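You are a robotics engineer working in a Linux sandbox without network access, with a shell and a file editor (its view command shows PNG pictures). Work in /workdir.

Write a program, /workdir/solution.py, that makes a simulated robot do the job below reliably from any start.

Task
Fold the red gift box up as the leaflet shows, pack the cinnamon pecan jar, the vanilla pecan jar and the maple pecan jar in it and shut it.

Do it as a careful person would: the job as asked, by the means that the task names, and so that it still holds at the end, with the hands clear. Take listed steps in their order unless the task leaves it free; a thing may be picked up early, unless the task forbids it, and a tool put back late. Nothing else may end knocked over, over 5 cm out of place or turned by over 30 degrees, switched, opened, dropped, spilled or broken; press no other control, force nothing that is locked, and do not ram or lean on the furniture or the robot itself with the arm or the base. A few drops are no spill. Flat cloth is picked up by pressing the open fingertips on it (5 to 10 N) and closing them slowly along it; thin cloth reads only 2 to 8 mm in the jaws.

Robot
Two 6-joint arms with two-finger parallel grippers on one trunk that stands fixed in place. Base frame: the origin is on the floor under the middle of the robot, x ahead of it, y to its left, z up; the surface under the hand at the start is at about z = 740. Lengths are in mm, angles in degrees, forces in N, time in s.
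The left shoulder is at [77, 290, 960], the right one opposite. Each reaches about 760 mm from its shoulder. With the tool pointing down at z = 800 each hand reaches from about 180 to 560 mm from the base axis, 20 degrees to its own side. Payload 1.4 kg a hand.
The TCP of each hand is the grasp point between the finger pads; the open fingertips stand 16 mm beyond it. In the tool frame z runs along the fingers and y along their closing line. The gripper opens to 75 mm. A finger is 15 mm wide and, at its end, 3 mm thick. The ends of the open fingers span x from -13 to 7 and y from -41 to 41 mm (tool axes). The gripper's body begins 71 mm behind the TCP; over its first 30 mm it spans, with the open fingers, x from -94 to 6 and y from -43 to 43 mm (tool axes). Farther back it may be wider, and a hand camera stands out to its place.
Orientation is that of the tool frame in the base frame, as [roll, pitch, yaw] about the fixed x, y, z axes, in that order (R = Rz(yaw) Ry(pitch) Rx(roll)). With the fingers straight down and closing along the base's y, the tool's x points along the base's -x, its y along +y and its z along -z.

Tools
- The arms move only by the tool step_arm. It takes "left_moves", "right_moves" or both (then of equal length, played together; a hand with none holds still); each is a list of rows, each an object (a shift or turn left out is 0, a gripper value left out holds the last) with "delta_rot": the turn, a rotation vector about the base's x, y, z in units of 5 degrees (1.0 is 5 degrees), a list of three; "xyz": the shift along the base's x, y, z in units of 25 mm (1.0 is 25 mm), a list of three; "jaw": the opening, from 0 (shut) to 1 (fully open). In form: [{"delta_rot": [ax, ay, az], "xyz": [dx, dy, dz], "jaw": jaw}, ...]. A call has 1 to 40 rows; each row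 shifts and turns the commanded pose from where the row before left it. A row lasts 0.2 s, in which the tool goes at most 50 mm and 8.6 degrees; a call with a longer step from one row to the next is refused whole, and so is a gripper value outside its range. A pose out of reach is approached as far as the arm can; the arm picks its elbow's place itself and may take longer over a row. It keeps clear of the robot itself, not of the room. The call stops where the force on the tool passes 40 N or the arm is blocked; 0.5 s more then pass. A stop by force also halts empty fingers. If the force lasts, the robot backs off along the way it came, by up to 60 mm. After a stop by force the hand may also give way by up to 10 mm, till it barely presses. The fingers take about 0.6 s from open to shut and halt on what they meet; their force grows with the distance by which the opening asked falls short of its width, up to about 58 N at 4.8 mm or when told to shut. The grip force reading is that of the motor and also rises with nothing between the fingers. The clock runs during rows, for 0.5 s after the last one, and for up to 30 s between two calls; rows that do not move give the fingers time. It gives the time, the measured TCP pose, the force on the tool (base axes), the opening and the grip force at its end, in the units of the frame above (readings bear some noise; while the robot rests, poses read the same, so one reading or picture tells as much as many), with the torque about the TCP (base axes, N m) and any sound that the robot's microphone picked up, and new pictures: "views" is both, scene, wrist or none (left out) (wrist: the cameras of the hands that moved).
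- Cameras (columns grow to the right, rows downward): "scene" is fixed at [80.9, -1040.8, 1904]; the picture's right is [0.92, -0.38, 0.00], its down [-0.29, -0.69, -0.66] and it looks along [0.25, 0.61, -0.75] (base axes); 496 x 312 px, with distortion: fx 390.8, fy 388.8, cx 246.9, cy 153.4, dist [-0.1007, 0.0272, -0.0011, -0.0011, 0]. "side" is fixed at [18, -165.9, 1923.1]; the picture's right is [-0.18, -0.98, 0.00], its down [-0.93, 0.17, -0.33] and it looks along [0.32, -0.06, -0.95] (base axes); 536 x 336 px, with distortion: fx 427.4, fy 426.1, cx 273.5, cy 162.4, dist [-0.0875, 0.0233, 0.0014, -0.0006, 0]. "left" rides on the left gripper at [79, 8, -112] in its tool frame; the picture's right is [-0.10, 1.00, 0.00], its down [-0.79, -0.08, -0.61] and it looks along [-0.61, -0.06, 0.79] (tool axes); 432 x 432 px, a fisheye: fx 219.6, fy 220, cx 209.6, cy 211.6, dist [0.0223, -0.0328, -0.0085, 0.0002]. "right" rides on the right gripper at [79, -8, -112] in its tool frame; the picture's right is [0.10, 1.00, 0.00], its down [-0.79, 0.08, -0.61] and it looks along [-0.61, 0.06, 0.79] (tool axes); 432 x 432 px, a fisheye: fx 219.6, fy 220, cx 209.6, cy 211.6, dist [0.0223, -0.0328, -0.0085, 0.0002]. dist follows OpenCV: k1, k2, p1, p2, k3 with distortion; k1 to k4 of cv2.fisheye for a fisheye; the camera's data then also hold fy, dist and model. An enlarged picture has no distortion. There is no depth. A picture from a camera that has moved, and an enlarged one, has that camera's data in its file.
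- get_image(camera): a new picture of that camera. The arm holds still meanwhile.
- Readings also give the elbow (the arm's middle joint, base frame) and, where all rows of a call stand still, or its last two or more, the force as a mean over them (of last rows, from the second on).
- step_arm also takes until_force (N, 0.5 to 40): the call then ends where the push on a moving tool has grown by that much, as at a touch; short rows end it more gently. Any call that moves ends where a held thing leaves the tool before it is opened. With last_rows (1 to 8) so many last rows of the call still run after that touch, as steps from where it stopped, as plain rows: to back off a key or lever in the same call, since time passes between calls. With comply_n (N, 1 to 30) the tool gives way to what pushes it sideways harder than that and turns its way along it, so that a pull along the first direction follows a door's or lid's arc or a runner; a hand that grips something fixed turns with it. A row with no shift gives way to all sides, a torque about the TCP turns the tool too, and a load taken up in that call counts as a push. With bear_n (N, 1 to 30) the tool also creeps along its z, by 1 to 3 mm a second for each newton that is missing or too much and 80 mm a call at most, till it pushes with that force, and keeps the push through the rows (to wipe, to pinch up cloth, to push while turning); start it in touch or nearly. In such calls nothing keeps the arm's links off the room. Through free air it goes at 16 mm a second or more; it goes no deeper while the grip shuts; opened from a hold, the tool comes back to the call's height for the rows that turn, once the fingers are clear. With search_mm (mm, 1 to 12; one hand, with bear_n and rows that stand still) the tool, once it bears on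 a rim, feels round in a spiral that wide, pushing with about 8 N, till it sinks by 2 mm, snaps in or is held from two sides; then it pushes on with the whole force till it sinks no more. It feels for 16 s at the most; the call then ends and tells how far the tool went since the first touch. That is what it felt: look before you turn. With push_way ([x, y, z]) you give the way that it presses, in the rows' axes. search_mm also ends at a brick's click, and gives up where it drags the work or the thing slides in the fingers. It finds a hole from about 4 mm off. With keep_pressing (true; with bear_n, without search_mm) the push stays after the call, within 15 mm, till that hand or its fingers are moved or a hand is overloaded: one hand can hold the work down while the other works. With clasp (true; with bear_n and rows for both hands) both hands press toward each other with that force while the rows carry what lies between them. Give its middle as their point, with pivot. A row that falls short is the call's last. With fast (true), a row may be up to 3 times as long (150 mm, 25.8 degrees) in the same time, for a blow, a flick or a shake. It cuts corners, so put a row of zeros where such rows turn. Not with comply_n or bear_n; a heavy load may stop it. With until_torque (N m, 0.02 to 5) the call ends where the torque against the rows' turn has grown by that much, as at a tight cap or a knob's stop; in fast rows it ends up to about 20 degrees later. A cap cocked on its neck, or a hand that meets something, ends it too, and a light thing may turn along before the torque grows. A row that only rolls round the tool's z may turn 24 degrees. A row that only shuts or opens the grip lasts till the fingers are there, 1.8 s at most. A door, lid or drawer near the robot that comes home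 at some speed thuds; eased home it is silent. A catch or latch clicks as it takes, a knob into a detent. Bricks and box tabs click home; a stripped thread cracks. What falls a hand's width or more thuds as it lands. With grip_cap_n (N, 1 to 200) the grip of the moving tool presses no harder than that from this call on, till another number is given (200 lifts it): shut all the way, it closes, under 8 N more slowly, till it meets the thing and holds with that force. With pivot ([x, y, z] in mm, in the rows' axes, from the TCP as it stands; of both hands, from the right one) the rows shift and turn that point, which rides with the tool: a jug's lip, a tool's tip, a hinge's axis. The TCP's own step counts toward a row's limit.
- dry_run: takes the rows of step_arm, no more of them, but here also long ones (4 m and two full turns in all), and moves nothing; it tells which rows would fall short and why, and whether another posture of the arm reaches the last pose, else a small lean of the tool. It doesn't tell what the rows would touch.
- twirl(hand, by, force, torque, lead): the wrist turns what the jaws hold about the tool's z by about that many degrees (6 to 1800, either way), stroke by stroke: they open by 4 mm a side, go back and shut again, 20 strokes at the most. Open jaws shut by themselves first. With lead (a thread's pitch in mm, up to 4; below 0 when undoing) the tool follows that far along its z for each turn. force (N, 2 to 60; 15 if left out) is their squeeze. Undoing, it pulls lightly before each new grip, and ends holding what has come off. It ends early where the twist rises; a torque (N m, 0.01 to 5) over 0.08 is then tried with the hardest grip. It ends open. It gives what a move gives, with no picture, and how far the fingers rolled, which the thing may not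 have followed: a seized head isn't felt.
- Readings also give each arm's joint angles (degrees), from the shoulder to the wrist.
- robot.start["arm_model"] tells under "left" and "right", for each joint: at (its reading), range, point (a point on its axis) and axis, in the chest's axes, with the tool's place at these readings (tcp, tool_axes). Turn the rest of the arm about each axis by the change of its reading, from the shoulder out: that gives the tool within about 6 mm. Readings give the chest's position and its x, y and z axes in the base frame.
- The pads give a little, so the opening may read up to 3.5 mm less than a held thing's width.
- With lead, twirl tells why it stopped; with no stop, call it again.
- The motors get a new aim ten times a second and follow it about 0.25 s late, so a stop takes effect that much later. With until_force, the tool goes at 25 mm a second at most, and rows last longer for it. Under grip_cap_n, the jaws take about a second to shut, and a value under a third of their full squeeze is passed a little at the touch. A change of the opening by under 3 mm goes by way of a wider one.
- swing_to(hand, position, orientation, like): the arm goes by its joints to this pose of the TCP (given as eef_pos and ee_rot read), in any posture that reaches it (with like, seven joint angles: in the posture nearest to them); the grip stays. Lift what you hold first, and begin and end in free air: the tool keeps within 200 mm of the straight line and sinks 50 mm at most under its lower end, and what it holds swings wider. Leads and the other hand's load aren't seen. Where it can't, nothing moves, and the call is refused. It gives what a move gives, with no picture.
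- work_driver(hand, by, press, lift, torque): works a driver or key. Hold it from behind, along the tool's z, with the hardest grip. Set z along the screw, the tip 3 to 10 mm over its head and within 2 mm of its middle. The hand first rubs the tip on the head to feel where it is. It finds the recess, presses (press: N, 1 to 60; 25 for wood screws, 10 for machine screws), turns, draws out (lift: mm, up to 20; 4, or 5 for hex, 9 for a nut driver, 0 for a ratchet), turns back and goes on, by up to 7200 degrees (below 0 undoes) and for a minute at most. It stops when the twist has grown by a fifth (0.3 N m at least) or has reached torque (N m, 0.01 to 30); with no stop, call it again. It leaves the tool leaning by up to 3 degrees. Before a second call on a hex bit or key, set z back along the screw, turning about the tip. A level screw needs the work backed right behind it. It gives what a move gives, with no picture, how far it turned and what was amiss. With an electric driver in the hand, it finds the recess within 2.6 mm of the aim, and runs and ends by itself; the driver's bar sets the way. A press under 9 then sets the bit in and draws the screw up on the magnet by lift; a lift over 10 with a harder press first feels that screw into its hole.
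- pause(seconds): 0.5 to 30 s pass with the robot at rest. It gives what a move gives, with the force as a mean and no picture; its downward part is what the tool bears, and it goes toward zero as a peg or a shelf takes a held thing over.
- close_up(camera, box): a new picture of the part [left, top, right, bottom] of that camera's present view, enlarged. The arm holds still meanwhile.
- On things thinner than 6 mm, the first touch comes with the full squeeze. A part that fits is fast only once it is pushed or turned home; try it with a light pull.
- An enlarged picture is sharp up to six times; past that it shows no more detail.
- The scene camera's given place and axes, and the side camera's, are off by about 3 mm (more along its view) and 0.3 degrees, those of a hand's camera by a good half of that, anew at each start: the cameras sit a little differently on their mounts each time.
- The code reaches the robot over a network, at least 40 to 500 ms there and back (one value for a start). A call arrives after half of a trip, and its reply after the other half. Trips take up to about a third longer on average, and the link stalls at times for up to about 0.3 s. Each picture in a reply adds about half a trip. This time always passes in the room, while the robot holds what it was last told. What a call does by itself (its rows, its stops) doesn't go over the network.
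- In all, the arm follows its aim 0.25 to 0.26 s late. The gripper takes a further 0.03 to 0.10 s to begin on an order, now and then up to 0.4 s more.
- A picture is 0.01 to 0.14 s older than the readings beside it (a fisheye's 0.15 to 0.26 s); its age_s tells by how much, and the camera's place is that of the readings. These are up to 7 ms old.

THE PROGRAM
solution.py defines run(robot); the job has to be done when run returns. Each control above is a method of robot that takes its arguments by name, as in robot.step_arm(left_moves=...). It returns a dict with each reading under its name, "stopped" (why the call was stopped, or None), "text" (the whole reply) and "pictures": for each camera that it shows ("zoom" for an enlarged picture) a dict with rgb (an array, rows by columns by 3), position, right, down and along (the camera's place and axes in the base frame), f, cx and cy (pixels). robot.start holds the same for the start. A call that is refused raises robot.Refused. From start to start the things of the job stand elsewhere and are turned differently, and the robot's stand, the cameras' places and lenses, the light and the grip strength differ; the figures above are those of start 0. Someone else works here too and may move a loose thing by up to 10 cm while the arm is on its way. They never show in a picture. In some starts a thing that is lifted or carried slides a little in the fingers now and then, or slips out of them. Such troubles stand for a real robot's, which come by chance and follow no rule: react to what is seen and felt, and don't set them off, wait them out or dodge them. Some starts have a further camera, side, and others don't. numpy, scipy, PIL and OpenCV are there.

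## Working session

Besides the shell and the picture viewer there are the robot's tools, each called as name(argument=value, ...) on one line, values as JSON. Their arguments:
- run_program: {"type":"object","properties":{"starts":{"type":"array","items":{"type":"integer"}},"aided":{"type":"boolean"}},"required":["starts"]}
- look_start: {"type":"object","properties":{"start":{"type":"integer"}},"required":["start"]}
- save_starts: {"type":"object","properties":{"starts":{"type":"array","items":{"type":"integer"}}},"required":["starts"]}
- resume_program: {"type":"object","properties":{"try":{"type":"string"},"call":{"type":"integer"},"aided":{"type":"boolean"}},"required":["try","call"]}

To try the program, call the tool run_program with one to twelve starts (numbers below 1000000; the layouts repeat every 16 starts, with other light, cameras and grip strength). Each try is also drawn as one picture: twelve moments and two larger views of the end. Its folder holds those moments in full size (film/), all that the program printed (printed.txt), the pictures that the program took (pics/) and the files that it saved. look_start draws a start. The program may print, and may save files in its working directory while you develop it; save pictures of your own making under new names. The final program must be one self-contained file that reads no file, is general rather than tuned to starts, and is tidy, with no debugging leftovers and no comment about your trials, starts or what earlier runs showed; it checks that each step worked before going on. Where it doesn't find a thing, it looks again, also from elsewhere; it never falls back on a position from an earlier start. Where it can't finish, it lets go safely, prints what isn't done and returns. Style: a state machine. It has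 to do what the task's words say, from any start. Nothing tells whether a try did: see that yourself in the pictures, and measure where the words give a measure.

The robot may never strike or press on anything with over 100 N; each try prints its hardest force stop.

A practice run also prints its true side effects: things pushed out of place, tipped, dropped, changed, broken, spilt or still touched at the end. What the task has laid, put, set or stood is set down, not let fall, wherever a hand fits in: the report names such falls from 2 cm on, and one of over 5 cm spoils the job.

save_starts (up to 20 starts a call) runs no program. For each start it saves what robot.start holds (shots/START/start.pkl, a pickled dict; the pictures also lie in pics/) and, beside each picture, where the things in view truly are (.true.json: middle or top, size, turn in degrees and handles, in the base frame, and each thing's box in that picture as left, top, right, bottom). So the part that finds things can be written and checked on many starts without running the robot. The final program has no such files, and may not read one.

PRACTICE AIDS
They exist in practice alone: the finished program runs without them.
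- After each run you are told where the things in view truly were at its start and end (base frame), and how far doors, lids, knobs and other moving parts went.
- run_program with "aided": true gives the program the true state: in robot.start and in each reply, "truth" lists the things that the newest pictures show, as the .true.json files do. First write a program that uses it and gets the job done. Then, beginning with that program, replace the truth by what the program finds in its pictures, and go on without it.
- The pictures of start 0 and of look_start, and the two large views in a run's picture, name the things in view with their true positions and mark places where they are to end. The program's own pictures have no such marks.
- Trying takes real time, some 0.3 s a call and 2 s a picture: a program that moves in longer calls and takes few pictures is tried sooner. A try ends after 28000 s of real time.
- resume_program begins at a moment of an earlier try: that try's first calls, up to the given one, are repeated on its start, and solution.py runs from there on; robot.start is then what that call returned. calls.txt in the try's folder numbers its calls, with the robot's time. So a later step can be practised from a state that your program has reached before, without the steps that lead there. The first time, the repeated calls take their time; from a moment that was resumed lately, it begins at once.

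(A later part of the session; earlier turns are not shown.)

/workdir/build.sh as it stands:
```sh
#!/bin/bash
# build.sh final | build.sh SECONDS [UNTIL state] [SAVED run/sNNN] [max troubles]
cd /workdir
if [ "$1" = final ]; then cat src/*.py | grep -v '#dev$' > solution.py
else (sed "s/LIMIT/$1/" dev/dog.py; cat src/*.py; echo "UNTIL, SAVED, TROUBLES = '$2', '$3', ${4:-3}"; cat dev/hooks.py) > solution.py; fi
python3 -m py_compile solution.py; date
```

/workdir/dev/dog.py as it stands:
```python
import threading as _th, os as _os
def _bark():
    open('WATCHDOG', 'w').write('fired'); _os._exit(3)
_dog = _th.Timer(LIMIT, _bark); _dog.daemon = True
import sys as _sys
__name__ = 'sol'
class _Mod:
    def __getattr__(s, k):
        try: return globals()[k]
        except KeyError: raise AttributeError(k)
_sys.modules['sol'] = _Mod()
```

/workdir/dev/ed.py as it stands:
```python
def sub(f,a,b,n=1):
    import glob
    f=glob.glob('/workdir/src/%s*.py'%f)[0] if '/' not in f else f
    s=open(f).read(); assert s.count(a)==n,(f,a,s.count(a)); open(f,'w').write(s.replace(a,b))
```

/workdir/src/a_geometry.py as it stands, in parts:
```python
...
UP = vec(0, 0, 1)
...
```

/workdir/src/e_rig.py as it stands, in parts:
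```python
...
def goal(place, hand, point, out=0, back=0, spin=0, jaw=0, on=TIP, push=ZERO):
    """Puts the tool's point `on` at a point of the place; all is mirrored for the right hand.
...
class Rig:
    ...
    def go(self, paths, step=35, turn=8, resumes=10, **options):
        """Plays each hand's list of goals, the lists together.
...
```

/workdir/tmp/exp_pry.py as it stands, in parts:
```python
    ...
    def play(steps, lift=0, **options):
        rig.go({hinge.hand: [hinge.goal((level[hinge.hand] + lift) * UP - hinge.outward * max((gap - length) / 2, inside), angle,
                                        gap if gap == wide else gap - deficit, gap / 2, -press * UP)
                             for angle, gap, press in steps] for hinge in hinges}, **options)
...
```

resume_program(try="078_start24", call=183, aided=true)

```text
start 24: the program ran to its end; ended at 569 s after 299 calls; force stops 0; side effects: none; picture: runs/080_start24/film.png
truly, at the start (base frame, mm): red gift box middle [329.0, -112.0, 741.0], turned -107.0 degrees; cinnamon pecan jar middle [442.0, 289.0, 761.0], turned 74.0 degrees; red gift box inside top [333.0, -113.0, 743.0], turned -107.0 degrees; vanilla pecan jar middle [510.0, 152.0, 761.0], turned -16.0 degrees; maple pecan jar middle [315.0, -424.0, 761.0], turned -19.0 degrees; red gift box left wall top middle [380.0, 53.0, 741.0], turned to 0.0 degrees (shut 90.0, open 0.0); red gift box left front ear middle [283.0, 34.0, 741.0], turned to -0.0 degrees (shut 90.0, open 0.0); red gift box left inner wall middle [391.0, 86.0, 741.0], turned to 0.0 degrees (shut 90.0, open 0.0); red gift box left outer wall middle [370.0, 18.0, 741.0], turned to -0.0 degrees (shut 90.0, open 0.0); red gift box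 left back ear middle [450.0, -18.0, 741.0], turned to 0.0 degrees (shut 90.0, open 0.0); red gift box front wall middle [245.0, -85.0, 741.0], turned to 0.0 degrees (shut 90.0, open 0.0); large flame ring middle [305.0, 280.0, 749.0], turned -81.0 degrees; red gift box right outer wall middle [289.0, -241.0, 741.0], turned to -0.0 degrees (shut 90.0, open 0.0); red gift box right front ear middle [209.0, -205.0, 741.0], turned to -0.0 degrees (shut 90.0, open 0.0); red gift box back wall middle [415.0, -138.0, 741.0], turned to -0.0 degrees (shut 90.0, open 0.0); red gift box right wall top middle [278.0, -276.0, 741.0], turned to 0.0 degrees (shut 90.0, open 0.0)
truly, at the end (base frame, mm): red gift box middle [340.0, -25.0, 742.0], turned -86.0 degrees; cinnamon pecan jar middle [449.0, 334.0, 761.0], turned 84.0 degrees; red gift box inside top [344.0, -24.0, 743.0], turned -86.0 degrees; vanilla pecan jar middle [529.0, 234.0, 761.0], turned -5.0 degrees; maple pecan jar middle [315.0, -424.0, 761.0], turned -19.0 degrees; red gift box left back ear middle [420.0, 105.0, 746.0], turned to 9.6 degrees (shut 90.0, open 0.0); red gift box left outer wall middle [331.0, 111.0, 742.0], turned to 0.0 degrees (shut 90.0, open 0.0); red gift box left wall top middle [329.0, 147.0, 742.0], turned to 0.3 degrees (shut 90.0, open 0.0); red gift box left inner wall middle [327.0, 182.0, 742.0], turned to -0.0 degrees (shut 90.0, open 0.0); red gift box left lid wing middle [509.0, 102.0, 742.0], turned to 0.2 degrees (shut 90.0, open 0.0); red gift box left front ear middle [299.0, 77.0, 774.0], turned to 80.5 degrees (shut 90.0, open 0.0); red gift box right inner wall middle [353.0, -231.0, 742.0], turned to -0.1 degrees (shut 90.0, open 0.0); red gift box back wall middle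 [429.0, -19.0, 742.0], turned to 0.0 degrees (shut 90.0, open 0.0); red gift box right wall top middle [351.0, -196.0, 742.0], turned to 0.1 degrees (shut 90.0, open 0.0); red gift box lid middle [516.0, -14.0, 742.0], turned to -0.0 degrees (shut 90.0, open 0.0); ramekin middle [445.0, -420.0, 763.0], turned -86.0 degrees
truly, parts that move: red gift box left wall top turns from 90 (shut) to 0 (open) degrees: 0 at the start, 0 to 0.6 on the way, 0.3 at the end; red gift box left front ear turns from 90 (shut) to 0 (open) degrees: -0 at the start, -0 to 81.3 on the way, 80.5 at the end; red gift box left inner wall turns from 90 (shut) to 0 (open) degrees: 0 at the start, 0 to 0 on the way, -0 at the end; red gift box left outer wall turns from 90 (shut) to 0 (open) degrees: -0 at the start, -0 to 0.3 on the way, 0 at the end; red gift box left back ear turns from 90 (shut) to 0 (open) degrees: 0 at the start, -0.1 to 47.3 on the way, 9.6 at the end; red gift box front wall turns from 90 (shut) to 0 (open) degrees: 0 at the start, 0 to 85.9 on the way, 85.7 at the end; red gift box right outer wall turns from 90 (shut) to 0 (open) degrees: -0 at the start, -0 to 0.2 on the way, 0.2 at the end; red gift box right front ear turns from 90 (shut) to 0 (open) degrees: -0 at the start, -0 to 81.2 on the way, 81.2 at the end
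```

```bash
cd /workdir; grep "EXP\|END\|Error" runs/080_start24/log.txt | cut -c1-200
```

```text
  EXP 12 (20, 14, 12) 12 0 50(F18)>47(F20)=29 48(F15)>40(F14)=1 41(F13)>40(F11)=0 5.7
  EXP 12 (20, 14, 12) 12 0 52(F20)>49(F23)=36 49(F16)>48(F16)=39 48(F14)>48(F14)=38 12.0
  EXP 8.5 (20, 14, 12) 12 0 51(F23)>49(F24)=39 48(F18)>48(F18)=35 48(F15)>40(F13)=2 7.7
  EXP 12 (20, 18, 18) 12 0 52(F20)>50(F23)=37 50(F18)>48(F20)=39 50(F18)>49(F19)=36 14.3
  EXP 12 (20, 14, 12) 5.5 0 51(F21)>49(F23)=39 49(F14)>48(F17)=39 48(F16)>48(F16)=38 12.8
  EXP 8.5 (16, 16, 16) 5.5 0 51(F18)>46(F18)=12 49(F19)>46(F18)=2 49(F18)>46(F16)=2 7.1
  EXP 8.5 (16, 16, 16) 5.5 4 53(F20)>53(F19)=10 51(F23)>50(F20)=38 51(F21)>50(F19)=43 16.4
  EXP 12 (20, 14, 12) 5.5 4 53(F20)>52(F22)=40 53(F17)>53(F18)=14 52(F16)>50(F15)=47 18.9
  EXP 6 (14, 14, 14) 12 0 50(F20)>48(F21)=40 48(F19)>48(F21)=35 40(F18)>38(F15)=0 8.4
  EXP 6 (14, 14, 14) 12 4 55(F19)>50(F16)=37 50(F18)>46(F18)=39 48(F21)>48(F18)=36 9.6
  EXP 12 (20, 14, 12) 12 4 54(F21)>49(F21)=40 49(F19)>49(F17)=38 49(F17)>46(F14)=36 14.5
# END stopped t=569 real=548 cpu=6
```

```bash
cd /workdir; cat > tmp/e4.py <<'E'
import sys,re; sys.path.insert(0,'/workdir/dev')
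from ed import sub
sub('f','''    """Pinches flat panels between their edge and their crease and rocks them up a little."""
    hands, length = [hinge.hand for hinge in hinges], hinges[0].length
    wide = min(length + 11, 75)
''','''    """Rocks flat panels up a little: one fingertip stands behind the crease, the other presses on the edge."""
    hands, length = [hinge.hand for hinge in hinges], hinges[0].length
    wide, tight = min(length + 11, 75), 0.93 * length
''')
sub('f','''        rig.go({hinge.hand: [hinge.goal((level[hinge.hand] + lift) * UP - hinge.outward * (gap - length) / 2, angle,
                                        gap if gap == wide else gap - 12, gap / 2, -press * UP)
                             for angle, gap, press in steps] for hinge in hinges}, **options)
''','''        rig.go({hinge.hand: [hinge.goal((level[hinge.hand] + lift) * UP - 4.5 * hinge.outward, angle, jaw,
                                        max(jaw, length + 3) / 2, -press * UP)
                             for angle, jaw, press in steps] for hinge in hinges}, **options)
''')
sub('f','[(low, length, press)] * 5','[(low, tight, press)] * 5')
sub('f','play([(angle, length, press) for','play([(angle, tight, press) for')
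E
python3 tmp/e4.py; ./build.sh 3300 "" "" 6
```

```text
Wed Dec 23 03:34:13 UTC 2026
```

run_program(starts=[17,19,24,27,33,44,16,18,21,22,29,30], aided=true)

```text
start 17: the program ran to its end; ended at 877 s after 652 calls; force stops 1, the hardest at 40 N; side effects: none; picture: runs/081_start17/film.png
truly, at the start (base frame, mm): red gift box middle [404.0, -176.0, 741.0], turned -65.0 degrees; cinnamon pecan jar middle [677.0, 51.0, 761.0], turned -100.0 degrees; red gift box inside top [408.0, -174.0, 743.0], turned -65.0 degrees; vanilla pecan jar middle [485.0, 178.0, 761.0], turned 94.0 degrees; maple pecan jar middle [304.0, -457.0, 761.0], turned 18.0 degrees; red gift box front wall middle [324.0, -214.0, 741.0], turned to 0.0 degrees (shut 90.0, open 0.0); red gift box right front ear middle [378.0, -327.0, 741.0], turned to -0.0 degrees (shut 90.0, open 0.0); red gift box right outer wall middle [462.0, -299.0, 741.0], turned to -0.0 degrees (shut 90.0, open 0.0); red gift box right wall top middle [478.0, -331.0, 741.0], turned to 0.0 degrees (shut 90.0, open 0.0); red gift box left front ear middle [271.0, -101.0, 741.0], turned to -0.0 degrees (shut 90.0, open 0.0); red gift box back wall middle [485.0, -138.0, 741.0], turned to -0.0 degrees (shut 90.0, open 0.0); red gift box right back ear middle [537.0, -251.0, 741.0], turned to 0.0 degrees (shut 90.0, open 0.0); red gift box left outer wall middle [346.0, -53.0, 741.0], turned to -0.0 degrees (shut 90.0, open 0.0); red gift box right inner wall middle [493.0, -363.0, 741.0], turned to 0.0 degrees (shut 90.0, open 0.0); large flame ring middle [305.0, 230.0, 749.0], turned -81.0 degrees; red gift box left wall top middle [330.0, -21.0, 741.0], turned to 0.0 degrees (shut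 90.0, open 0.0)
truly, at the end (base frame, mm): red gift box middle [419.0, 42.0, 741.0], turned -90.0 degrees; cinnamon pecan jar middle [412.0, -16.0, 764.0], turned -159.0 degrees; red gift box inside top [423.0, 42.0, 743.0], turned -90.0 degrees; vanilla pecan jar middle [418.0, 33.0, 764.0], turned 54.0 degrees; maple pecan jar middle [420.0, 99.0, 764.0], turned 97.0 degrees; red gift box right wall top middle [420.0, -58.0, 807.0], turned to 76.2 degrees (shut 90.0, open 0.0); red gift box left wall top middle [418.0, 142.0, 807.0], turned to 77.5 degrees (shut 90.0, open 0.0); red gift box left lid wing middle [428.0, 133.0, 780.0], turned to 92.5 degrees (shut 90.0, open 0.0); red gift box right inner wall middle [420.0, -55.0, 776.0], turned to 103.0 degrees (shut 90.0, open 0.0); red gift box right outer wall middle [420.0, -62.0, 774.0], turned to 89.7 degrees (shut 90.0, open 0.0); red gift box left inner wall middle [418.0, 138.0, 776.0], turned to 101.7 degrees (shut 90.0, open 0.0); red gift box left outer wall middle [418.0, 145.0, 774.0], turned to 89.7 degrees (shut 90.0, open 0.0); red gift box right front ear middle [386.0, -58.0, 774.0], turned to 89.5 degrees (shut 90.0, open 0.0); red gift box left front ear middle [385.0, 142.0, 774.0], turned to 89.5 degrees (shut 90.0, open 0.0); red gift box left back ear middle [453.0, 142.0, 775.0], turned to 89.5 degrees (shut 90.0, open 0.0); red gift box lid middle [428.0, 42.0, 804.0], turned to 98.6 degrees (shut 90.0, open 0.0)
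truly, parts that move: red gift box front wall turns from 90 (shut) to 0 (open) degrees: 0 at the start, 0 to 162.1 on the way, 86.3 at the end; red gift box right front ear turns from 90 (shut) to 0 (open) degrees: -0 at the start, -78.8 to 158 on the way, 89.5 at the end; red gift box right outer wall turns from 90 (shut) to 0 (open) degrees: -0 at the start, -0.2 to 90.4 on the way, 89.7 at the end; red gift box right wall top turns from 90 (shut) to 0 (open) degrees: 0 at the start, -0.5 to 80.2 on the way, 76.2 at the end; red gift box left front ear turns from 90 (shut) to 0 (open) degrees: -0 at the start, -78.8 to 158.5 on the way, 89.5 at the end; red gift box back wall turns from 90 (shut) to 0 (open) degrees: -0 at the start, -0.4 to 85.8 on the way, 83.7 at the end; red gift box right back ear turns from 90 (shut) to 0 (open) degrees: 0 at the start, 0 to 172 on the way, 89.7 at the end; red gift box left outer wall turns from 90 (shut) to 0 (open) degrees: -0 at the start, -0.1 to 90.4 on the way, 89.7 at the end

start 19: the program ran to its end; ended at 850 s after 540 calls; force stops 0; side effects: none; picture: runs/081_start19/film.png
truly, at the start (base frame, mm): red gift box middle [339.0, -178.0, 742.0], turned -119.0 degrees; cinnamon pecan jar middle [541.0, 272.0, 761.0], turned 154.0 degrees; red gift box inside top [343.0, -180.0, 743.0], turned -119.0 degrees; vanilla pecan jar middle [431.0, 204.0, 761.0], turned 5.0 degrees; maple pecan jar middle [469.0, -355.0, 764.0], turned 96.0 degrees; red gift box right outer wall middle [274.0, -298.0, 741.0], turned to 0.0 degrees (shut 90.0, open 0.0); red gift box back wall middle [417.0, -221.0, 741.0], turned to -0.0 degrees (shut 90.0, open 0.0); red gift box left front ear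 middle [322.0, -27.0, 742.0], turned to -0.0 degrees (shut 90.0, open 0.0); red gift box front wall middle [261.0, -136.0, 742.0], turned to -0.0 degrees (shut 90.0, open 0.0); red gift box right back ear middle [356.0, -330.0, 741.0], turned to 0.0 degrees (shut 90.0, open 0.0); red gift box right front ear middle [202.0, -246.0, 741.0], turned to 0.0 degrees (shut 90.0, open 0.0); red gift box right wall top middle [257.0, -329.0, 741.0], turned to -0.0 degrees (shut 90.0, open 0.0); red gift box right inner wall middle [240.0, -360.0, 742.0], turned to -0.0 degrees (shut 90.0, open 0.0); red gift box left wall top middle [421.0, -28.0, 742.0], turned to -0.0 degrees (shut 90.0, open 0.0); red gift box left outer wall middle [404.0, -59.0, 742.0], turned to -0.0 degrees (shut 90.0, open 0.0); red gift box lid middle [494.0, -263.0, 741.0], turned to -0.0 degrees (shut 90.0, open 0.0)
truly, at the end (base frame, mm): red gift box middle [404.0, 24.0, 741.0], turned -90.0 degrees; cinnamon pecan jar middle [402.0, -30.0, 764.0], turned 83.0 degrees; red gift box inside top [408.0, 24.0, 743.0], turned -90.0 degrees; vanilla pecan jar middle [403.0, 23.0, 764.0], turned -53.0 degrees; maple pecan jar middle [401.0, 77.0, 764.0], turned -173.0 degrees; red gift box left wall top middle [404.0, 125.0, 807.0], turned to 79.4 degrees (shut 90.0, open 0.0); red gift box right wall top middle [404.0, -76.0, 807.0], turned to 75.7 degrees (shut 90.0, open 0.0); red gift box left lid wing middle [411.0, 115.0, 780.0], turned to 93.5 degrees (shut 90.0, open 0.0); red gift box left outer wall middle [404.0, 128.0, 774.0], turned to 89.6 degrees (shut 90.0, open 0.0); red gift box left inner wall middle [404.0, 121.0, 776.0], turned to 99.9 degrees (shut 90.0, open 0.0); red gift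 box left front ear middle [372.0, 124.0, 773.0], turned to 89.5 degrees (shut 90.0, open 0.0); red gift box right lid wing middle [411.0, -66.0, 780.0], turned to 93.4 degrees (shut 90.0, open 0.0); red gift box right inner wall middle [404.0, -72.0, 776.0], turned to 103.4 degrees (shut 90.0, open 0.0); red gift box right outer wall middle [404.0, -79.0, 774.0], turned to 89.7 degrees (shut 90.0, open 0.0); red gift box left back ear middle [438.0, 125.0, 774.0], turned to 89.5 degrees (shut 90.0, open 0.0); red gift box right front ear middle [372.0, -76.0, 773.0], turned to 89.5 degrees (shut 90.0, open 0.0)
truly, parts that move: red gift box right outer wall turns from 90 (shut) to 0 (open) degrees: 0 at the start, -0.2 to 90.4 on the way, 89.7 at the end; red gift box back wall turns from 90 (shut) to 0 (open) degrees: -0 at the start, -0.4 to 87.8 on the way, 86.3 at the end; red gift box left front ear turns from 90 (shut) to 0 (open) degrees: -0 at the start, -78.5 to 158.1 on the way, 89.5 at the end; red gift box front wall turns from 90 (shut) to 0 (open) degrees: -0 at the start, -0 to 161.5 on the way, 88.2 at the end; red gift box right back ear turns from 90 (shut) to 0 (open) degrees: 0 at the start, 0 to 172 on the way, 89.6 at the end; red gift box right front ear turns from 90 (shut) to 0 (open) degrees: 0 at the start, -78.5 to 159.1 on the way, 89.5 at the end; red gift box right wall top turns from 90 (shut) to 0 (open) degrees: -0 at the start, -1.9 to 80.7 on the way, 75.7 at the end; red gift box right inner wall turns from 90 (shut) to 0 (open) degrees: -0 at the start, -0.1 to 122.5 on the way, 103.4 at the end

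start 24: the program ran to its end; ended at 811 s after 608 calls; force stops 2, the hardest at 60 N; side effects: none; picture: runs/081_start24/film.png
truly, at the start (base frame, mm): red gift box middle [329.0, -112.0, 741.0], turned -107.0 degrees; cinnamon pecan jar middle [442.0, 289.0, 761.0], turned 74.0 degrees; red gift box inside top [333.0, -113.0, 743.0], turned -107.0 degrees; vanilla pecan jar middle [510.0, 152.0, 761.0], turned -16.0 degrees; maple pecan jar middle [315.0, -424.0, 761.0], turned -19.0 degrees; red gift box left wall top middle [380.0, 53.0, 741.0], turned to 0.0 degrees (shut 90.0, open 0.0); red gift box left front ear middle [283.0, 34.0, 741.0], turned to -0.0 degrees (shut 90.0, open 0.0); red gift box left inner wall middle [391.0, 86.0, 741.0], turned to 0.0 degrees (shut 90.0, open 0.0); red gift box left outer wall middle [370.0, 18.0, 741.0], turned to -0.0 degrees (shut 90.0, open 0.0); red gift box left back ear middle [450.0, -18.0, 741.0], turned to 0.0 degrees (shut 90.0, open 0.0); red gift box front wall middle [245.0, -85.0, 741.0], turned to 0.0 degrees (shut 90.0, open 0.0); large flame ring middle [305.0, 280.0, 749.0], turned -81.0 degrees; red gift box right outer wall middle [289.0, -241.0, 741.0], turned to -0.0 degrees (shut 90.0, open 0.0); red gift box right front ear middle [209.0, -205.0, 741.0], turned to -0.0 degrees (shut 90.0, open 0.0); red gift box back wall middle [415.0, -138.0, 741.0], turned to -0.0 degrees (shut 90.0, open 0.0); red gift box right wall top middle [278.0, -276.0, 741.0], turned to 0.0 degrees (shut 90.0, open 0.0)
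truly, at the end (base frame, mm): red gift box middle [411.0, 24.0, 741.0], turned -93.0 degrees; cinnamon pecan jar middle [405.0, -33.0, 764.0], turned -1.0 degrees; red gift box inside top [415.0, 24.0, 743.0], turned -93.0 degrees; maple pecan jar middle [412.0, 79.0, 764.0], turned 47.0 degrees; red gift box right wall top middle [405.0, -76.0, 807.0], turned to 80.1 degrees (shut 90.0, open 0.0); red gift box left wall top middle [417.0, 124.0, 807.0], turned to 87.0 degrees (shut 90.0, open 0.0); red gift box right lid wing middle [412.0, -67.0, 783.0], turned to 92.1 degrees (shut 90.0, open 0.0); red gift box right outer wall middle [405.0, -79.0, 774.0], turned to 89.6 degrees (shut 90.0, open 0.0); red gift box right inner wall middle [405.0, -72.0, 776.0], turned to 99.2 degrees (shut 90.0, open 0.0); red gift box left lid wing middle [423.0, 115.0, 783.0], turned to 91.7 degrees (shut 90.0, open 0.0); red gift box right front ear middle [372.0, -74.0, 774.0], turned to 89.5 degrees (shut 90.0, open 0.0); red gift box left outer wall middle [417.0, 127.0, 774.0], turned to 89.5 degrees (shut 90.0, open 0.0); red gift box left front ear middle [384.0, 126.0, 774.0], turned to 89.5 degrees (shut 90.0, open 0.0); red gift box left inner wall middle [417.0, 120.0, 775.0], turned to 92.3 degrees (shut 90.0, open 0.0); red gift box left back ear middle [451.0, 122.0, 775.0], turned to 89.5 degrees (shut 90.0, open 0.0); red gift box lid middle [418.0, 23.0, 807.0], turned to 94.1 degrees (shut 90.0, open 0.0)
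truly, parts that move: red gift box left wall top turns from 90 (shut) to 0 (open) degrees: 0 at the start, -2.6 to 89.9 on the way, 87 at the end; red gift box left front ear turns from 90 (shut) to 0 (open) degrees: -0 at the start, -78.2 to 155.5 on the way, 89.5 at the end; red gift box left inner wall turns from 90 (shut) to 0 (open) degrees: 0 at the start, 0 to 125.7 on the way, 92.3 at the end; red gift box left outer wall turns from 90 (shut) to 0 (open) degrees: -0 at the start, -0.2 to 90.5 on the way, 89.5 at the end; red gift box left back ear turns from 90 (shut) to 0 (open) degrees: 0 at the start, 0 to 172 on the way, 89.5 at the end; red gift box front wall turns from 90 (shut) to 0 (open) degrees: 0 at the start, 0 to 161.5 on the way, 86.5 at the end; red gift box right outer wall turns from 90 (shut) to 0 (open) degrees: -0 at the start, -0.3 to 90.5 on the way, 89.6 at the end; red gift box right front ear turns from 90 (shut) to 0 (open) degrees: -0 at the start, -78.2 to 155.8 on the way, 89.5 at the end

start 27: the program ran to its end; ended at 742 s after 469 calls; force stops 0; side effects: none; picture: runs/081_start27/film.png
truly, at the start (base frame, mm): red gift box middle [400.0, 8.0, 741.0], turned -67.0 degrees; cinnamon pecan jar middle [576.0, 395.0, 761.0], turned 140.0 degrees; red gift box inside top [403.0, 10.0, 743.0], turned -67.0 degrees; vanilla pecan jar middle [411.0, 260.0, 761.0], turned 46.0 degrees; maple pecan jar middle [315.0, -401.0, 761.0], turned 3.0 degrees; red gift box left wall top middle [333.0, 166.0, 741.0], turned to 0.0 degrees (shut 90.0, open 0.0); red gift box left outer wall middle [347.0, 133.0, 741.0], turned to -0.0 degrees (shut 90.0, open 0.0); red gift box left inner wall middle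 [319.0, 199.0, 741.0], turned to 0.0 degrees (shut 90.0, open 0.0); red gift box left back ear middle [432.0, 157.0, 741.0], turned to 0.0 degrees (shut 90.0, open 0.0); large flame ring middle [305.0, 280.0, 749.0], turned -81.0 degrees; red gift box left front ear middle [270.0, 89.0, 741.0], turned to -0.0 degrees (shut 90.0, open 0.0); red gift box left lid wing middle [517.0, 184.0, 741.0], turned to 0.0 degrees (shut 90.0, open 0.0); red gift box front wall middle [318.0, -27.0, 741.0], turned to 0.0 degrees (shut 90.0, open 0.0); red gift box back wall middle [482.0, 43.0, 741.0], turned to -0.0 degrees (shut 90.0, open 0.0); red gift box right front ear middle [368.0, -141.0, 741.0], turned to -0.0 degrees (shut 90.0, open 0.0); red gift box lid middle [562.0, 77.0, 741.0], turned to -0.0 degrees (shut 90.0, open 0.0)
truly, at the end (base frame, mm): red gift box middle [405.0, 25.0, 741.0], turned -91.0 degrees; cinnamon pecan jar middle [399.0, -27.0, 764.0], turned 57.0 degrees; red gift box inside top [409.0, 25.0, 743.0], turned -91.0 degrees; maple pecan jar middle [403.0, 81.0, 764.0], turned 62.0 degrees; red gift box right wall top middle [403.0, -75.0, 807.0], turned to 79.4 degrees (shut 90.0, open 0.0); red gift box left wall top middle [407.0, 125.0, 807.0], turned to 77.9 degrees (shut 90.0, open 0.0); red gift box right lid wing middle [410.0, -67.0, 780.0], turned to 91.6 degrees (shut 90.0, open 0.0); red gift box left lid wing middle [414.0, 116.0, 780.0], turned to 91.6 degrees (shut 90.0, open 0.0); red gift box right outer wall middle [402.0, -79.0, 774.0], turned to 89.6 degrees (shut 90.0, open 0.0); red gift box right inner wall middle [403.0, -71.0, 776.0], turned to 99.8 degrees (shut 90.0, open 0.0); red gift box left outer wall middle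 [407.0, 128.0, 774.0], turned to 89.7 degrees (shut 90.0, open 0.0); red gift box left inner wall middle [407.0, 121.0, 776.0], turned to 101.4 degrees (shut 90.0, open 0.0); red gift box left front ear middle [373.0, 126.0, 774.0], turned to 89.5 degrees (shut 90.0, open 0.0); red gift box right front ear middle [369.0, -74.0, 774.0], turned to 89.5 degrees (shut 90.0, open 0.0); red gift box right back ear middle [436.0, -76.0, 775.0], turned to 89.5 degrees (shut 90.0, open 0.0); red gift box left back ear middle [441.0, 124.0, 775.0], turned to 89.5 degrees (shut 90.0, open 0.0)
truly, parts that move: red gift box left wall top turns from 90 (shut) to 0 (open) degrees: 0 at the start, -1 to 80.7 on the way, 77.9 at the end; red gift box left outer wall turns from 90 (shut) to 0 (open) degrees: -0 at the start, -0.1 to 90.5 on the way, 89.7 at the end; red gift box left inner wall turns from 90 (shut) to 0 (open) degrees: 0 at the start, 0 to 124.4 on the way, 101.4 at the end; red gift box left back ear turns from 90 (shut) to 0 (open) degrees: 0 at the start, 0 to 172 on the way, 89.5 at the end; red gift box left front ear turns from 90 (shut) to 0 (open) degrees: -0 at the start, -78.8 to 159.3 on the way, 89.5 at the end; red gift box left lid wing turns from 90 (shut) to 0 (open) degrees: 0 at the start, 0 to 172 on the way, 91.6 at the end; red gift box front wall turns from 90 (shut) to 0 (open) degrees: 0 at the start, 0 to 161.6 on the way, 86.5 at the end; red gift box back wall turns from 90 (shut) to 0 (open) degrees: -0 at the start, -0.4 to 88 on the way, 85.4 at the end

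start 33: the program ran to its end; ended at 766 s after 538 calls; force stops 0; side effects: none; picture: runs/081_start33/film.png
truly, at the start (base frame, mm): red gift box middle [404.0, -176.0, 741.0], turned -65.0 degrees; cinnamon pecan jar middle [677.0, 51.0, 761.0], turned -100.0 degrees; red gift box inside top [408.0, -174.0, 743.0], turned -65.0 degrees; vanilla pecan jar middle [485.0, 178.0, 761.0], turned 94.0 degrees; maple pecan jar middle [304.0, -457.0, 761.0], turned 18.0 degrees; red gift box front wall middle [324.0, -214.0, 741.0], turned to 0.0 degrees (shut 90.0, open 0.0); red gift box right front ear middle [378.0, -327.0, 741.0], turned to -0.0 degrees (shut 90.0, open 0.0); red gift box left front ear middle [271.0, -101.0, 741.0], turned to -0.0 degrees (shut 90.0, open 0.0); large flame ring middle [305.0, 230.0, 749.0], turned -81.0 degrees; red gift box right outer wall middle [462.0, -299.0, 741.0], turned to -0.0 degrees (shut 90.0, open 0.0); red gift box left outer wall middle [346.0, -53.0, 741.0], turned to -0.0 degrees (shut 90.0, open 0.0); red gift box right wall top middle [478.0, -331.0, 741.0], turned to 0.0 degrees (shut 90.0, open 0.0); red gift box back wall middle [485.0, -138.0, 741.0], turned to -0.0 degrees (shut 90.0, open 0.0); red gift box left wall top middle [330.0, -21.0, 741.0], turned to 0.0 degrees (shut 90.0, open 0.0); red gift box right inner wall middle [493.0, -363.0, 741.0], turned to 0.0 degrees (shut 90.0, open 0.0); red gift box right back ear middle [537.0, -251.0, 741.0], turned to 0.0 degrees (shut 90.0, open 0.0)
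truly, at the end (base frame, mm): red gift box middle [404.0, 20.0, 741.0], turned -94.0 degrees; cinnamon pecan jar middle [398.0, -32.0, 764.0], turned -163.0 degrees; red gift box inside top [408.0, 20.0, 743.0], turned -94.0 degrees; vanilla pecan jar middle [400.0, 17.0, 764.0], turned 40.0 degrees; maple pecan jar middle [407.0, 74.0, 764.0], turned 90.0 degrees; red gift box left wall top middle [412.0, 120.0, 807.0], turned to 78.2 degrees (shut 90.0, open 0.0); red gift box right wall top middle [397.0, -80.0, 807.0], turned to 75.8 degrees (shut 90.0, open 0.0); red gift box left lid wing middle [419.0, 110.0, 780.0], turned to 92.1 degrees (shut 90.0, open 0.0); red gift box left inner wall middle [412.0, 116.0, 776.0], turned to 101.0 degrees (shut 90.0, open 0.0); red gift box left front ear middle [379.0, 122.0, 774.0], turned to 89.5 degrees (shut 90.0, open 0.0); red gift box left outer wall middle [412.0, 123.0, 774.0], turned to 89.6 degrees (shut 90.0, open 0.0); red gift box right lid wing middle [405.0, -71.0, 780.0], turned to 92.2 degrees (shut 90.0, open 0.0); red gift box right inner wall middle [397.0, -76.0, 776.0], turned to 103.3 degrees (shut 90.0, open 0.0); red gift box right outer wall middle [397.0, -83.0, 774.0], turned to 89.7 degrees (shut 90.0, open 0.0); red gift box left back ear middle [446.0, 117.0, 775.0], turned to 89.5 degrees (shut 90.0, open 0.0); red gift box right back ear middle [431.0, -82.0, 775.0], turned to 89.5 degrees (shut 90.0, open 0.0)
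truly, parts that move: red gift box front wall turns from 90 (shut) to 0 (open) degrees: 0 at the start, 0 to 161.1 on the way, 86.4 at the end; red gift box right front ear turns from 90 (shut) to 0 (open) degrees: -0 at the start, -77 to 158.7 on the way, 89.5 at the end; red gift box left front ear turns from 90 (shut) to 0 (open) degrees: -0 at the start, -77 to 158.7 on the way, 89.5 at the end; red gift box right outer wall turns from 90 (shut) to 0 (open) degrees: -0 at the start, -0.2 to 90.4 on the way, 89.7 at the end; red gift box left outer wall turns from 90 (shut) to 0 (open) degrees: -0 at the start, -0.2 to 90.5 on the way, 89.6 at the end; red gift box right wall top turns from 90 (shut) to 0 (open) degrees: 0 at the start, -1.1 to 80.2 on the way, 75.8 at the end; red gift box back wall turns from 90 (shut) to 0 (open) degrees: -0 at the start, -1 to 90.3 on the way, 85.2 at the end; red gift box left wall top turns from 90 (shut) to 0 (open) degrees: 0 at the start, -3.2 to 81.4 on the way, 78.2 at the end

start 44: the program ran to its end; ended at 972 s after 737 calls; force stops 0; side effects: none; picture: runs/081_start44/film.png
truly, at the start (base frame, mm): red gift box middle [346.0, 105.0, 741.0], turned 142.0 degrees; cinnamon pecan jar middle [531.0, 373.0, 761.0], turned 173.0 degrees; red gift box inside top [343.0, 102.0, 743.0], turned 142.0 degrees; vanilla pecan jar middle [393.0, 444.0, 761.0], turned -38.0 degrees; maple pecan jar middle [206.0, -441.0, 761.0], turned -162.0 degrees; red gift box lid middle [236.0, -33.0, 741.0], turned to -0.0 degrees (shut 90.0, open 0.0); red gift box back wall middle [290.0, 35.0, 741.0], turned to -0.0 degrees (shut 90.0, open 0.0); red gift box left lid wing middle [327.0, -105.0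, 741.0], turned to 0.0 degrees (shut 90.0, open 0.0); red gift box tuck flap middle [184.0, -99.0, 741.0], turned to -0.0 degrees (shut 90.0, open 0.0); red gift box left back ear middle [389.0, -41.0, 741.0], turned to 0.0 degrees (shut 90.0, open 0.0); red gift box right lid wing middle [145.0, 39.0, 741.0], turned to 0.0 degrees (shut 90.0, open 0.0); red gift box right back ear middle [193.0, 114.0, 741.0], turned to 0.0 degrees (shut 90.0, open 0.0); red gift box left outer wall middle [452.0, 21.0, 741.0], turned to -0.0 degrees (shut 90.0, open 0.0); red gift box left wall top middle [480.0, -2.0, 741.0], turned to 0.0 degrees (shut 90.0, open 0.0); large flame ring middle [255.0, 330.0, 749.0], turned -81.0 degrees; red gift box right outer wall middle [239.0, 189.0, 741.0], turned to -0.0 degrees (shut 90.0, open 0.0)
truly, at the end (base frame, mm): red gift box middle [410.0, 26.0, 741.0], turned -92.0 degrees; cinnamon pecan jar middle [401.0, -28.0, 764.0], turned 90.0 degrees; red gift box inside top [414.0, 26.0, 743.0], turned -92.0 degrees; vanilla pecan jar middle [404.0, 21.0, 764.0], turned -120.0 degrees; red gift box left wall top middle [414.0, 126.0, 807.0], turned to 76.5 degrees (shut 90.0, open 0.0); red gift box right wall top middle [406.0, -74.0, 807.0], turned to 77.6 degrees (shut 90.0, open 0.0); red gift box left lid wing middle [419.0, 117.0, 780.0], turned to 92.6 degrees (shut 90.0, open 0.0); red gift box right lid wing middle [412.0, -65.0, 780.0], turned to 91.6 degrees (shut 90.0, open 0.0); red gift box left inner wall middle [414.0, 123.0, 776.0], turned to 102.7 degrees (shut 90.0, open 0.0); red gift box left outer wall middle [414.0, 130.0, 774.0], turned to 89.7 degrees (shut 90.0, open 0.0); red gift box left front ear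 middle [381.0, 128.0, 774.0], turned to 89.5 degrees (shut 90.0, open 0.0); red gift box right inner wall middle [406.0, -70.0, 776.0], turned to 101.7 degrees (shut 90.0, open 0.0); red gift box right outer wall middle [406.0, -77.0, 774.0], turned to 89.7 degrees (shut 90.0, open 0.0); red gift box right front ear middle [373.0, -72.0, 774.0], turned to 89.5 degrees (shut 90.0, open 0.0); red gift box right back ear middle [439.0, -75.0, 774.0], turned to 89.5 degrees (shut 90.0, open 0.0); red gift box left back ear middle [447.0, 125.0, 774.0], turned to 89.5 degrees (shut 90.0, open 0.0)
truly, parts that move: red gift box lid turns from 90 (shut) to 0 (open) degrees: -0 at the start, -22.1 to 95.3 on the way, 95.3 at the end; red gift box back wall turns from 90 (shut) to 0 (open) degrees: -0 at the start, -0.4 to 90.3 on the way, 87.1 at the end; red gift box left lid wing turns from 90 (shut) to 0 (open) degrees: 0 at the start, 0 to 172 on the way, 92.6 at the end; red gift box tuck flap turns from 90 (shut) to 0 (open) degrees: -0 at the start, -0.7 to 114.4 on the way, 83.9 at the end; red gift box left back ear turns from 90 (shut) to 0 (open) degrees: 0 at the start, 0 to 172 on the way, 89.5 at the end; red gift box right lid wing turns from 90 (shut) to 0 (open) degrees: 0 at the start, 0 to 172 on the way, 91.6 at the end; red gift box right back ear turns from 90 (shut) to 0 (open) degrees: 0 at the start, 0 to 172 on the way, 89.5 at the end; red gift box left outer wall turns from 90 (shut) to 0 (open) degrees: -0 at the start, -0.4 to 90.5 on the way, 89.7 at the end

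start 16: the program ran to its end; ended at 735 s after 515 calls; force stops 0; side effects: none; picture: runs/081_start16/film.png
truly, at the start (base frame, mm): red gift box middle [343.0, -43.0, 741.0], turned -79.0 degrees; cinnamon pecan jar middle [578.0, 121.0, 761.0], turned -10.0 degrees; red gift box inside top [347.0, -42.0, 743.0], turned -79.0 degrees; vanilla pecan jar middle [331.0, 439.0, 761.0], turned -167.0 degrees; maple pecan jar middle [287.0, -488.0, 761.0], turned -29.0 degrees; red gift box left wall top middle [311.0, 126.0, 741.0], turned to 0.0 degrees (shut 90.0, open 0.0); red gift box right outer wall middle [369.0, -176.0, 741.0], turned to -0.0 degrees (shut 90.0, open 0.0); red gift box left inner wall middle [305.0, 161.0, 741.0], turned to 0.0 degrees (shut 90.0, open 0.0); red gift box left outer wall middle [318.0, 91.0, 741.0], turned to -0.0 degrees (shut 90.0, open 0.0); red gift box right wall top middle [376.0, -212.0, 741.0], turned to 0.0 degrees (shut 90.0, open 0.0); red gift box right front ear middle [281.0, -182.0, 741.0], turned to -0.0 degrees (shut 90.0, open 0.0); red gift box right inner wall middle [382.0, -246.0, 741.0], turned to 0.0 degrees (shut 90.0, open 0.0); red gift box left front ear middle [234.0, 63.0, 741.0], turned to -0.0 degrees (shut 90.0, open 0.0); red gift box left back ear middle [406.0, 96.0, 741.0], turned to 0.0 degrees (shut 90.0, open 0.0); red gift box right back ear middle [453.0, -149.0, 741.0], turned to 0.0 degrees (shut 90.0, open 0.0); large flame ring middle [255.0, 280.0, 749.0], turned -81.0 degrees
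truly, at the end (base frame, mm): red gift box middle [395.0, 21.0, 741.0], turned -93.0 degrees; cinnamon pecan jar middle [392.0, -32.0, 764.0], turned -63.0 degrees; red gift box inside top [399.0, 20.0, 743.0], turned -93.0 degrees; vanilla pecan jar middle [395.0, 21.0, 764.0], turned 98.0 degrees; maple pecan jar middle [395.0, 73.0, 764.0], turned 58.0 degrees; red gift box left wall top middle [400.0, 121.0, 807.0], turned to 77.7 degrees (shut 90.0, open 0.0); red gift box right wall top middle [391.0, -80.0, 807.0], turned to 76.1 degrees (shut 90.0, open 0.0); red gift box left lid wing middle [410.0, 111.0, 780.0], turned to 91.5 degrees (shut 90.0, open 0.0); red gift box right lid wing middle [402.0, -71.0, 780.0], turned to 91.8 degrees (shut 90.0, open 0.0); red gift box left inner wall middle [400.0, 117.0, 776.0], turned to 101.5 degrees (shut 90.0, open 0.0); red gift box left outer wall middle [400.0, 124.0, 774.0], turned to 89.7 degrees (shut 90.0, open 0.0); red gift box right inner wall middle [391.0, -76.0, 776.0], turned to 103.1 degrees (shut 90.0, open 0.0); red gift box right outer wall middle [391.0, -83.0, 774.0], turned to 89.7 degrees (shut 90.0, open 0.0); red gift box left front ear middle [369.0, 122.0, 772.0], turned to 89.5 degrees (shut 90.0, open 0.0); red gift box right back ear middle [426.0, -81.0, 776.0], turned to 89.6 degrees (shut 90.0, open 0.0); red gift box left back ear middle [435.0, 119.0, 776.0], turned to 89.8 degrees (shut 90.0, open 0.0)
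truly, parts that move: red gift box left wall top turns from 90 (shut) to 0 (open) degrees: 0 at the start, -1.2 to 81.6 on the way, 77.7 at the end; red gift box right outer wall turns from 90 (shut) to 0 (open) degrees: -0 at the start, -0.1 to 90.4 on the way, 89.7 at the end; red gift box left inner wall turns from 90 (shut) to 0 (open) degrees: 0 at the start, -0.1 to 125.7 on the way, 101.5 at the end; red gift box left outer wall turns from 90 (shut) to 0 (open) degrees: -0 at the start, -0.2 to 90.5 on the way, 89.7 at the end; red gift box right wall top turns from 90 (shut) to 0 (open) degrees: 0 at the start, -1.8 to 80.3 on the way, 76.1 at the end; red gift box right front ear turns from 90 (shut) to 0 (open) degrees: -0 at the start, -78 to 157.5 on the way, 89.5 at the end; red gift box right inner wall turns from 90 (shut) to 0 (open) degrees: 0 at the start, -0.1 to 110.6 on the way, 103.1 at the end; red gift box left front ear turns from 90 (shut) to 0 (open) degrees: -0 at the start, -78 to 160.3 on the way, 89.5 at the end

start 18: the program ran to its end; ended at 881 s after 597 calls; force stops 0; side effects: none; picture: runs/081_start18/film.png
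truly, at the start (base frame, mm): red gift box middle [456.0, -58.0, 741.0], turned -68.0 degrees; cinnamon pecan jar middle [566.0, 189.0, 761.0], turned -119.0 degrees; red gift box inside top [459.0, -57.0, 743.0], turned -68.0 degrees; vanilla pecan jar middle [601.0, 280.0, 761.0], turned 19.0 degrees; maple pecan jar middle [438.0, -367.0, 761.0], turned -153.0 degrees; red gift box right front ear middle [420.0, -207.0, 741.0], turned to -0.0 degrees (shut 90.0, open 0.0); red gift box front wall middle [373.0, -91.0, 741.0], turned to 0.0 degrees (shut 90.0, open 0.0); red gift box right outer wall middle [506.0, -185.0, 741.0], turned to -0.0 degrees (shut 90.0, open 0.0); red gift box right wall top middle [519.0, -218.0, 741.0], turned to 0.0 degrees (shut 90.0, open 0.0); red gift box right inner wall middle [532.0, -251.0, 741.0], turned to 0.0 degrees (shut 90.0, open 0.0); large flame ring middle [405.0, 330.0, 749.0], turned -81.0 degrees; red gift box right back ear middle [583.0, -142.0, 741.0], turned to 0.0 degrees (shut 90.0, open 0.0); red gift box left front ear middle [328.0, 26.0, 741.0], turned to -0.0 degrees (shut 90.0, open 0.0); ramekin middle [545.0, -370.0, 763.0], turned -86.0 degrees; red gift box back wall middle [539.0, -26.0, 741.0], turned to -0.0 degrees (shut 90.0, open 0.0); red gift box left outer wall middle [406.0, 68.0, 741.0], turned to -0.0 degrees (shut 90.0, open 0.0)
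truly, at the end (base frame, mm): red gift box middle [404.0, 24.0, 741.0], turned -91.0 degrees; cinnamon pecan jar middle [401.0, -28.0, 764.0], turned 180.0 degrees; red gift box inside top [408.0, 24.0, 743.0], turned -91.0 degrees; vanilla pecan jar middle [401.0, 25.0, 764.0], turned -52.0 degrees; maple pecan jar middle [404.0, 80.0, 764.0], turned -76.0 degrees; red gift box right wall top middle [403.0, -76.0, 807.0], turned to 77.1 degrees (shut 90.0, open 0.0); red gift box left wall top middle [405.0, 124.0, 807.0], turned to 78.0 degrees (shut 90.0, open 0.0); red gift box right lid wing middle [406.0, -67.0, 780.0], turned to 92.2 degrees (shut 90.0, open 0.0); red gift box left lid wing middle [407.0, 115.0, 780.0], turned to 92.1 degrees (shut 90.0, open 0.0); red gift box right inner wall middle [403.0, -72.0, 776.0], turned to 102.1 degrees (shut 90.0, open 0.0); red gift box right outer wall middle [403.0, -79.0, 774.0], turned to 89.7 degrees (shut 90.0, open 0.0); red gift box left outer wall middle [405.0, 128.0, 774.0], turned to 89.7 degrees (shut 90.0, open 0.0); red gift box left inner wall middle [405.0, 121.0, 776.0], turned to 101.2 degrees (shut 90.0, open 0.0); red gift box right front ear middle [370.0, -76.0, 774.0], turned to 89.5 degrees (shut 90.0, open 0.0); red gift box left front ear middle [372.0, 125.0, 774.0], turned to 89.5 degrees (shut 90.0, open 0.0); red gift box right back ear middle [434.0, -76.0, 773.0], turned to 89.5 degrees (shut 90.0, open 0.0)
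truly, parts that move: red gift box right front ear turns from 90 (shut) to 0 (open) degrees: -0 at the start, -77.2 to 160.1 on the way, 89.5 at the end; red gift box front wall turns from 90 (shut) to 0 (open) degrees: 0 at the start, 0 to 161.1 on the way, 87.7 at the end; red gift box right outer wall turns from 90 (shut) to 0 (open) degrees: -0 at the start, -0.2 to 90.5 on the way, 89.7 at the end; red gift box right wall top turns from 90 (shut) to 0 (open) degrees: 0 at the start, -2.5 to 81.1 on the way, 77.1 at the end; red gift box right inner wall turns from 90 (shut) to 0 (open) degrees: 0 at the start, -0.1 to 123.5 on the way, 102.1 at the end; red gift box right back ear turns from 90 (shut) to 0 (open) degrees: 0 at the start, 0 to 172 on the way, 89.5 at the end; red gift box left front ear turns from 90 (shut) to 0 (open) degrees: -0 at the start, -77.2 to 158.1 on the way, 89.5 at the end; red gift box back wall turns from 90 (shut) to 0 (open) degrees: -0 at the start, -0.3 to 90.9 on the way, 89.9 at the end

start 21: the program ran to its end; ended at 824 s after 556 calls; force stops 0; side effects: none; picture: runs/081_start21/film.png
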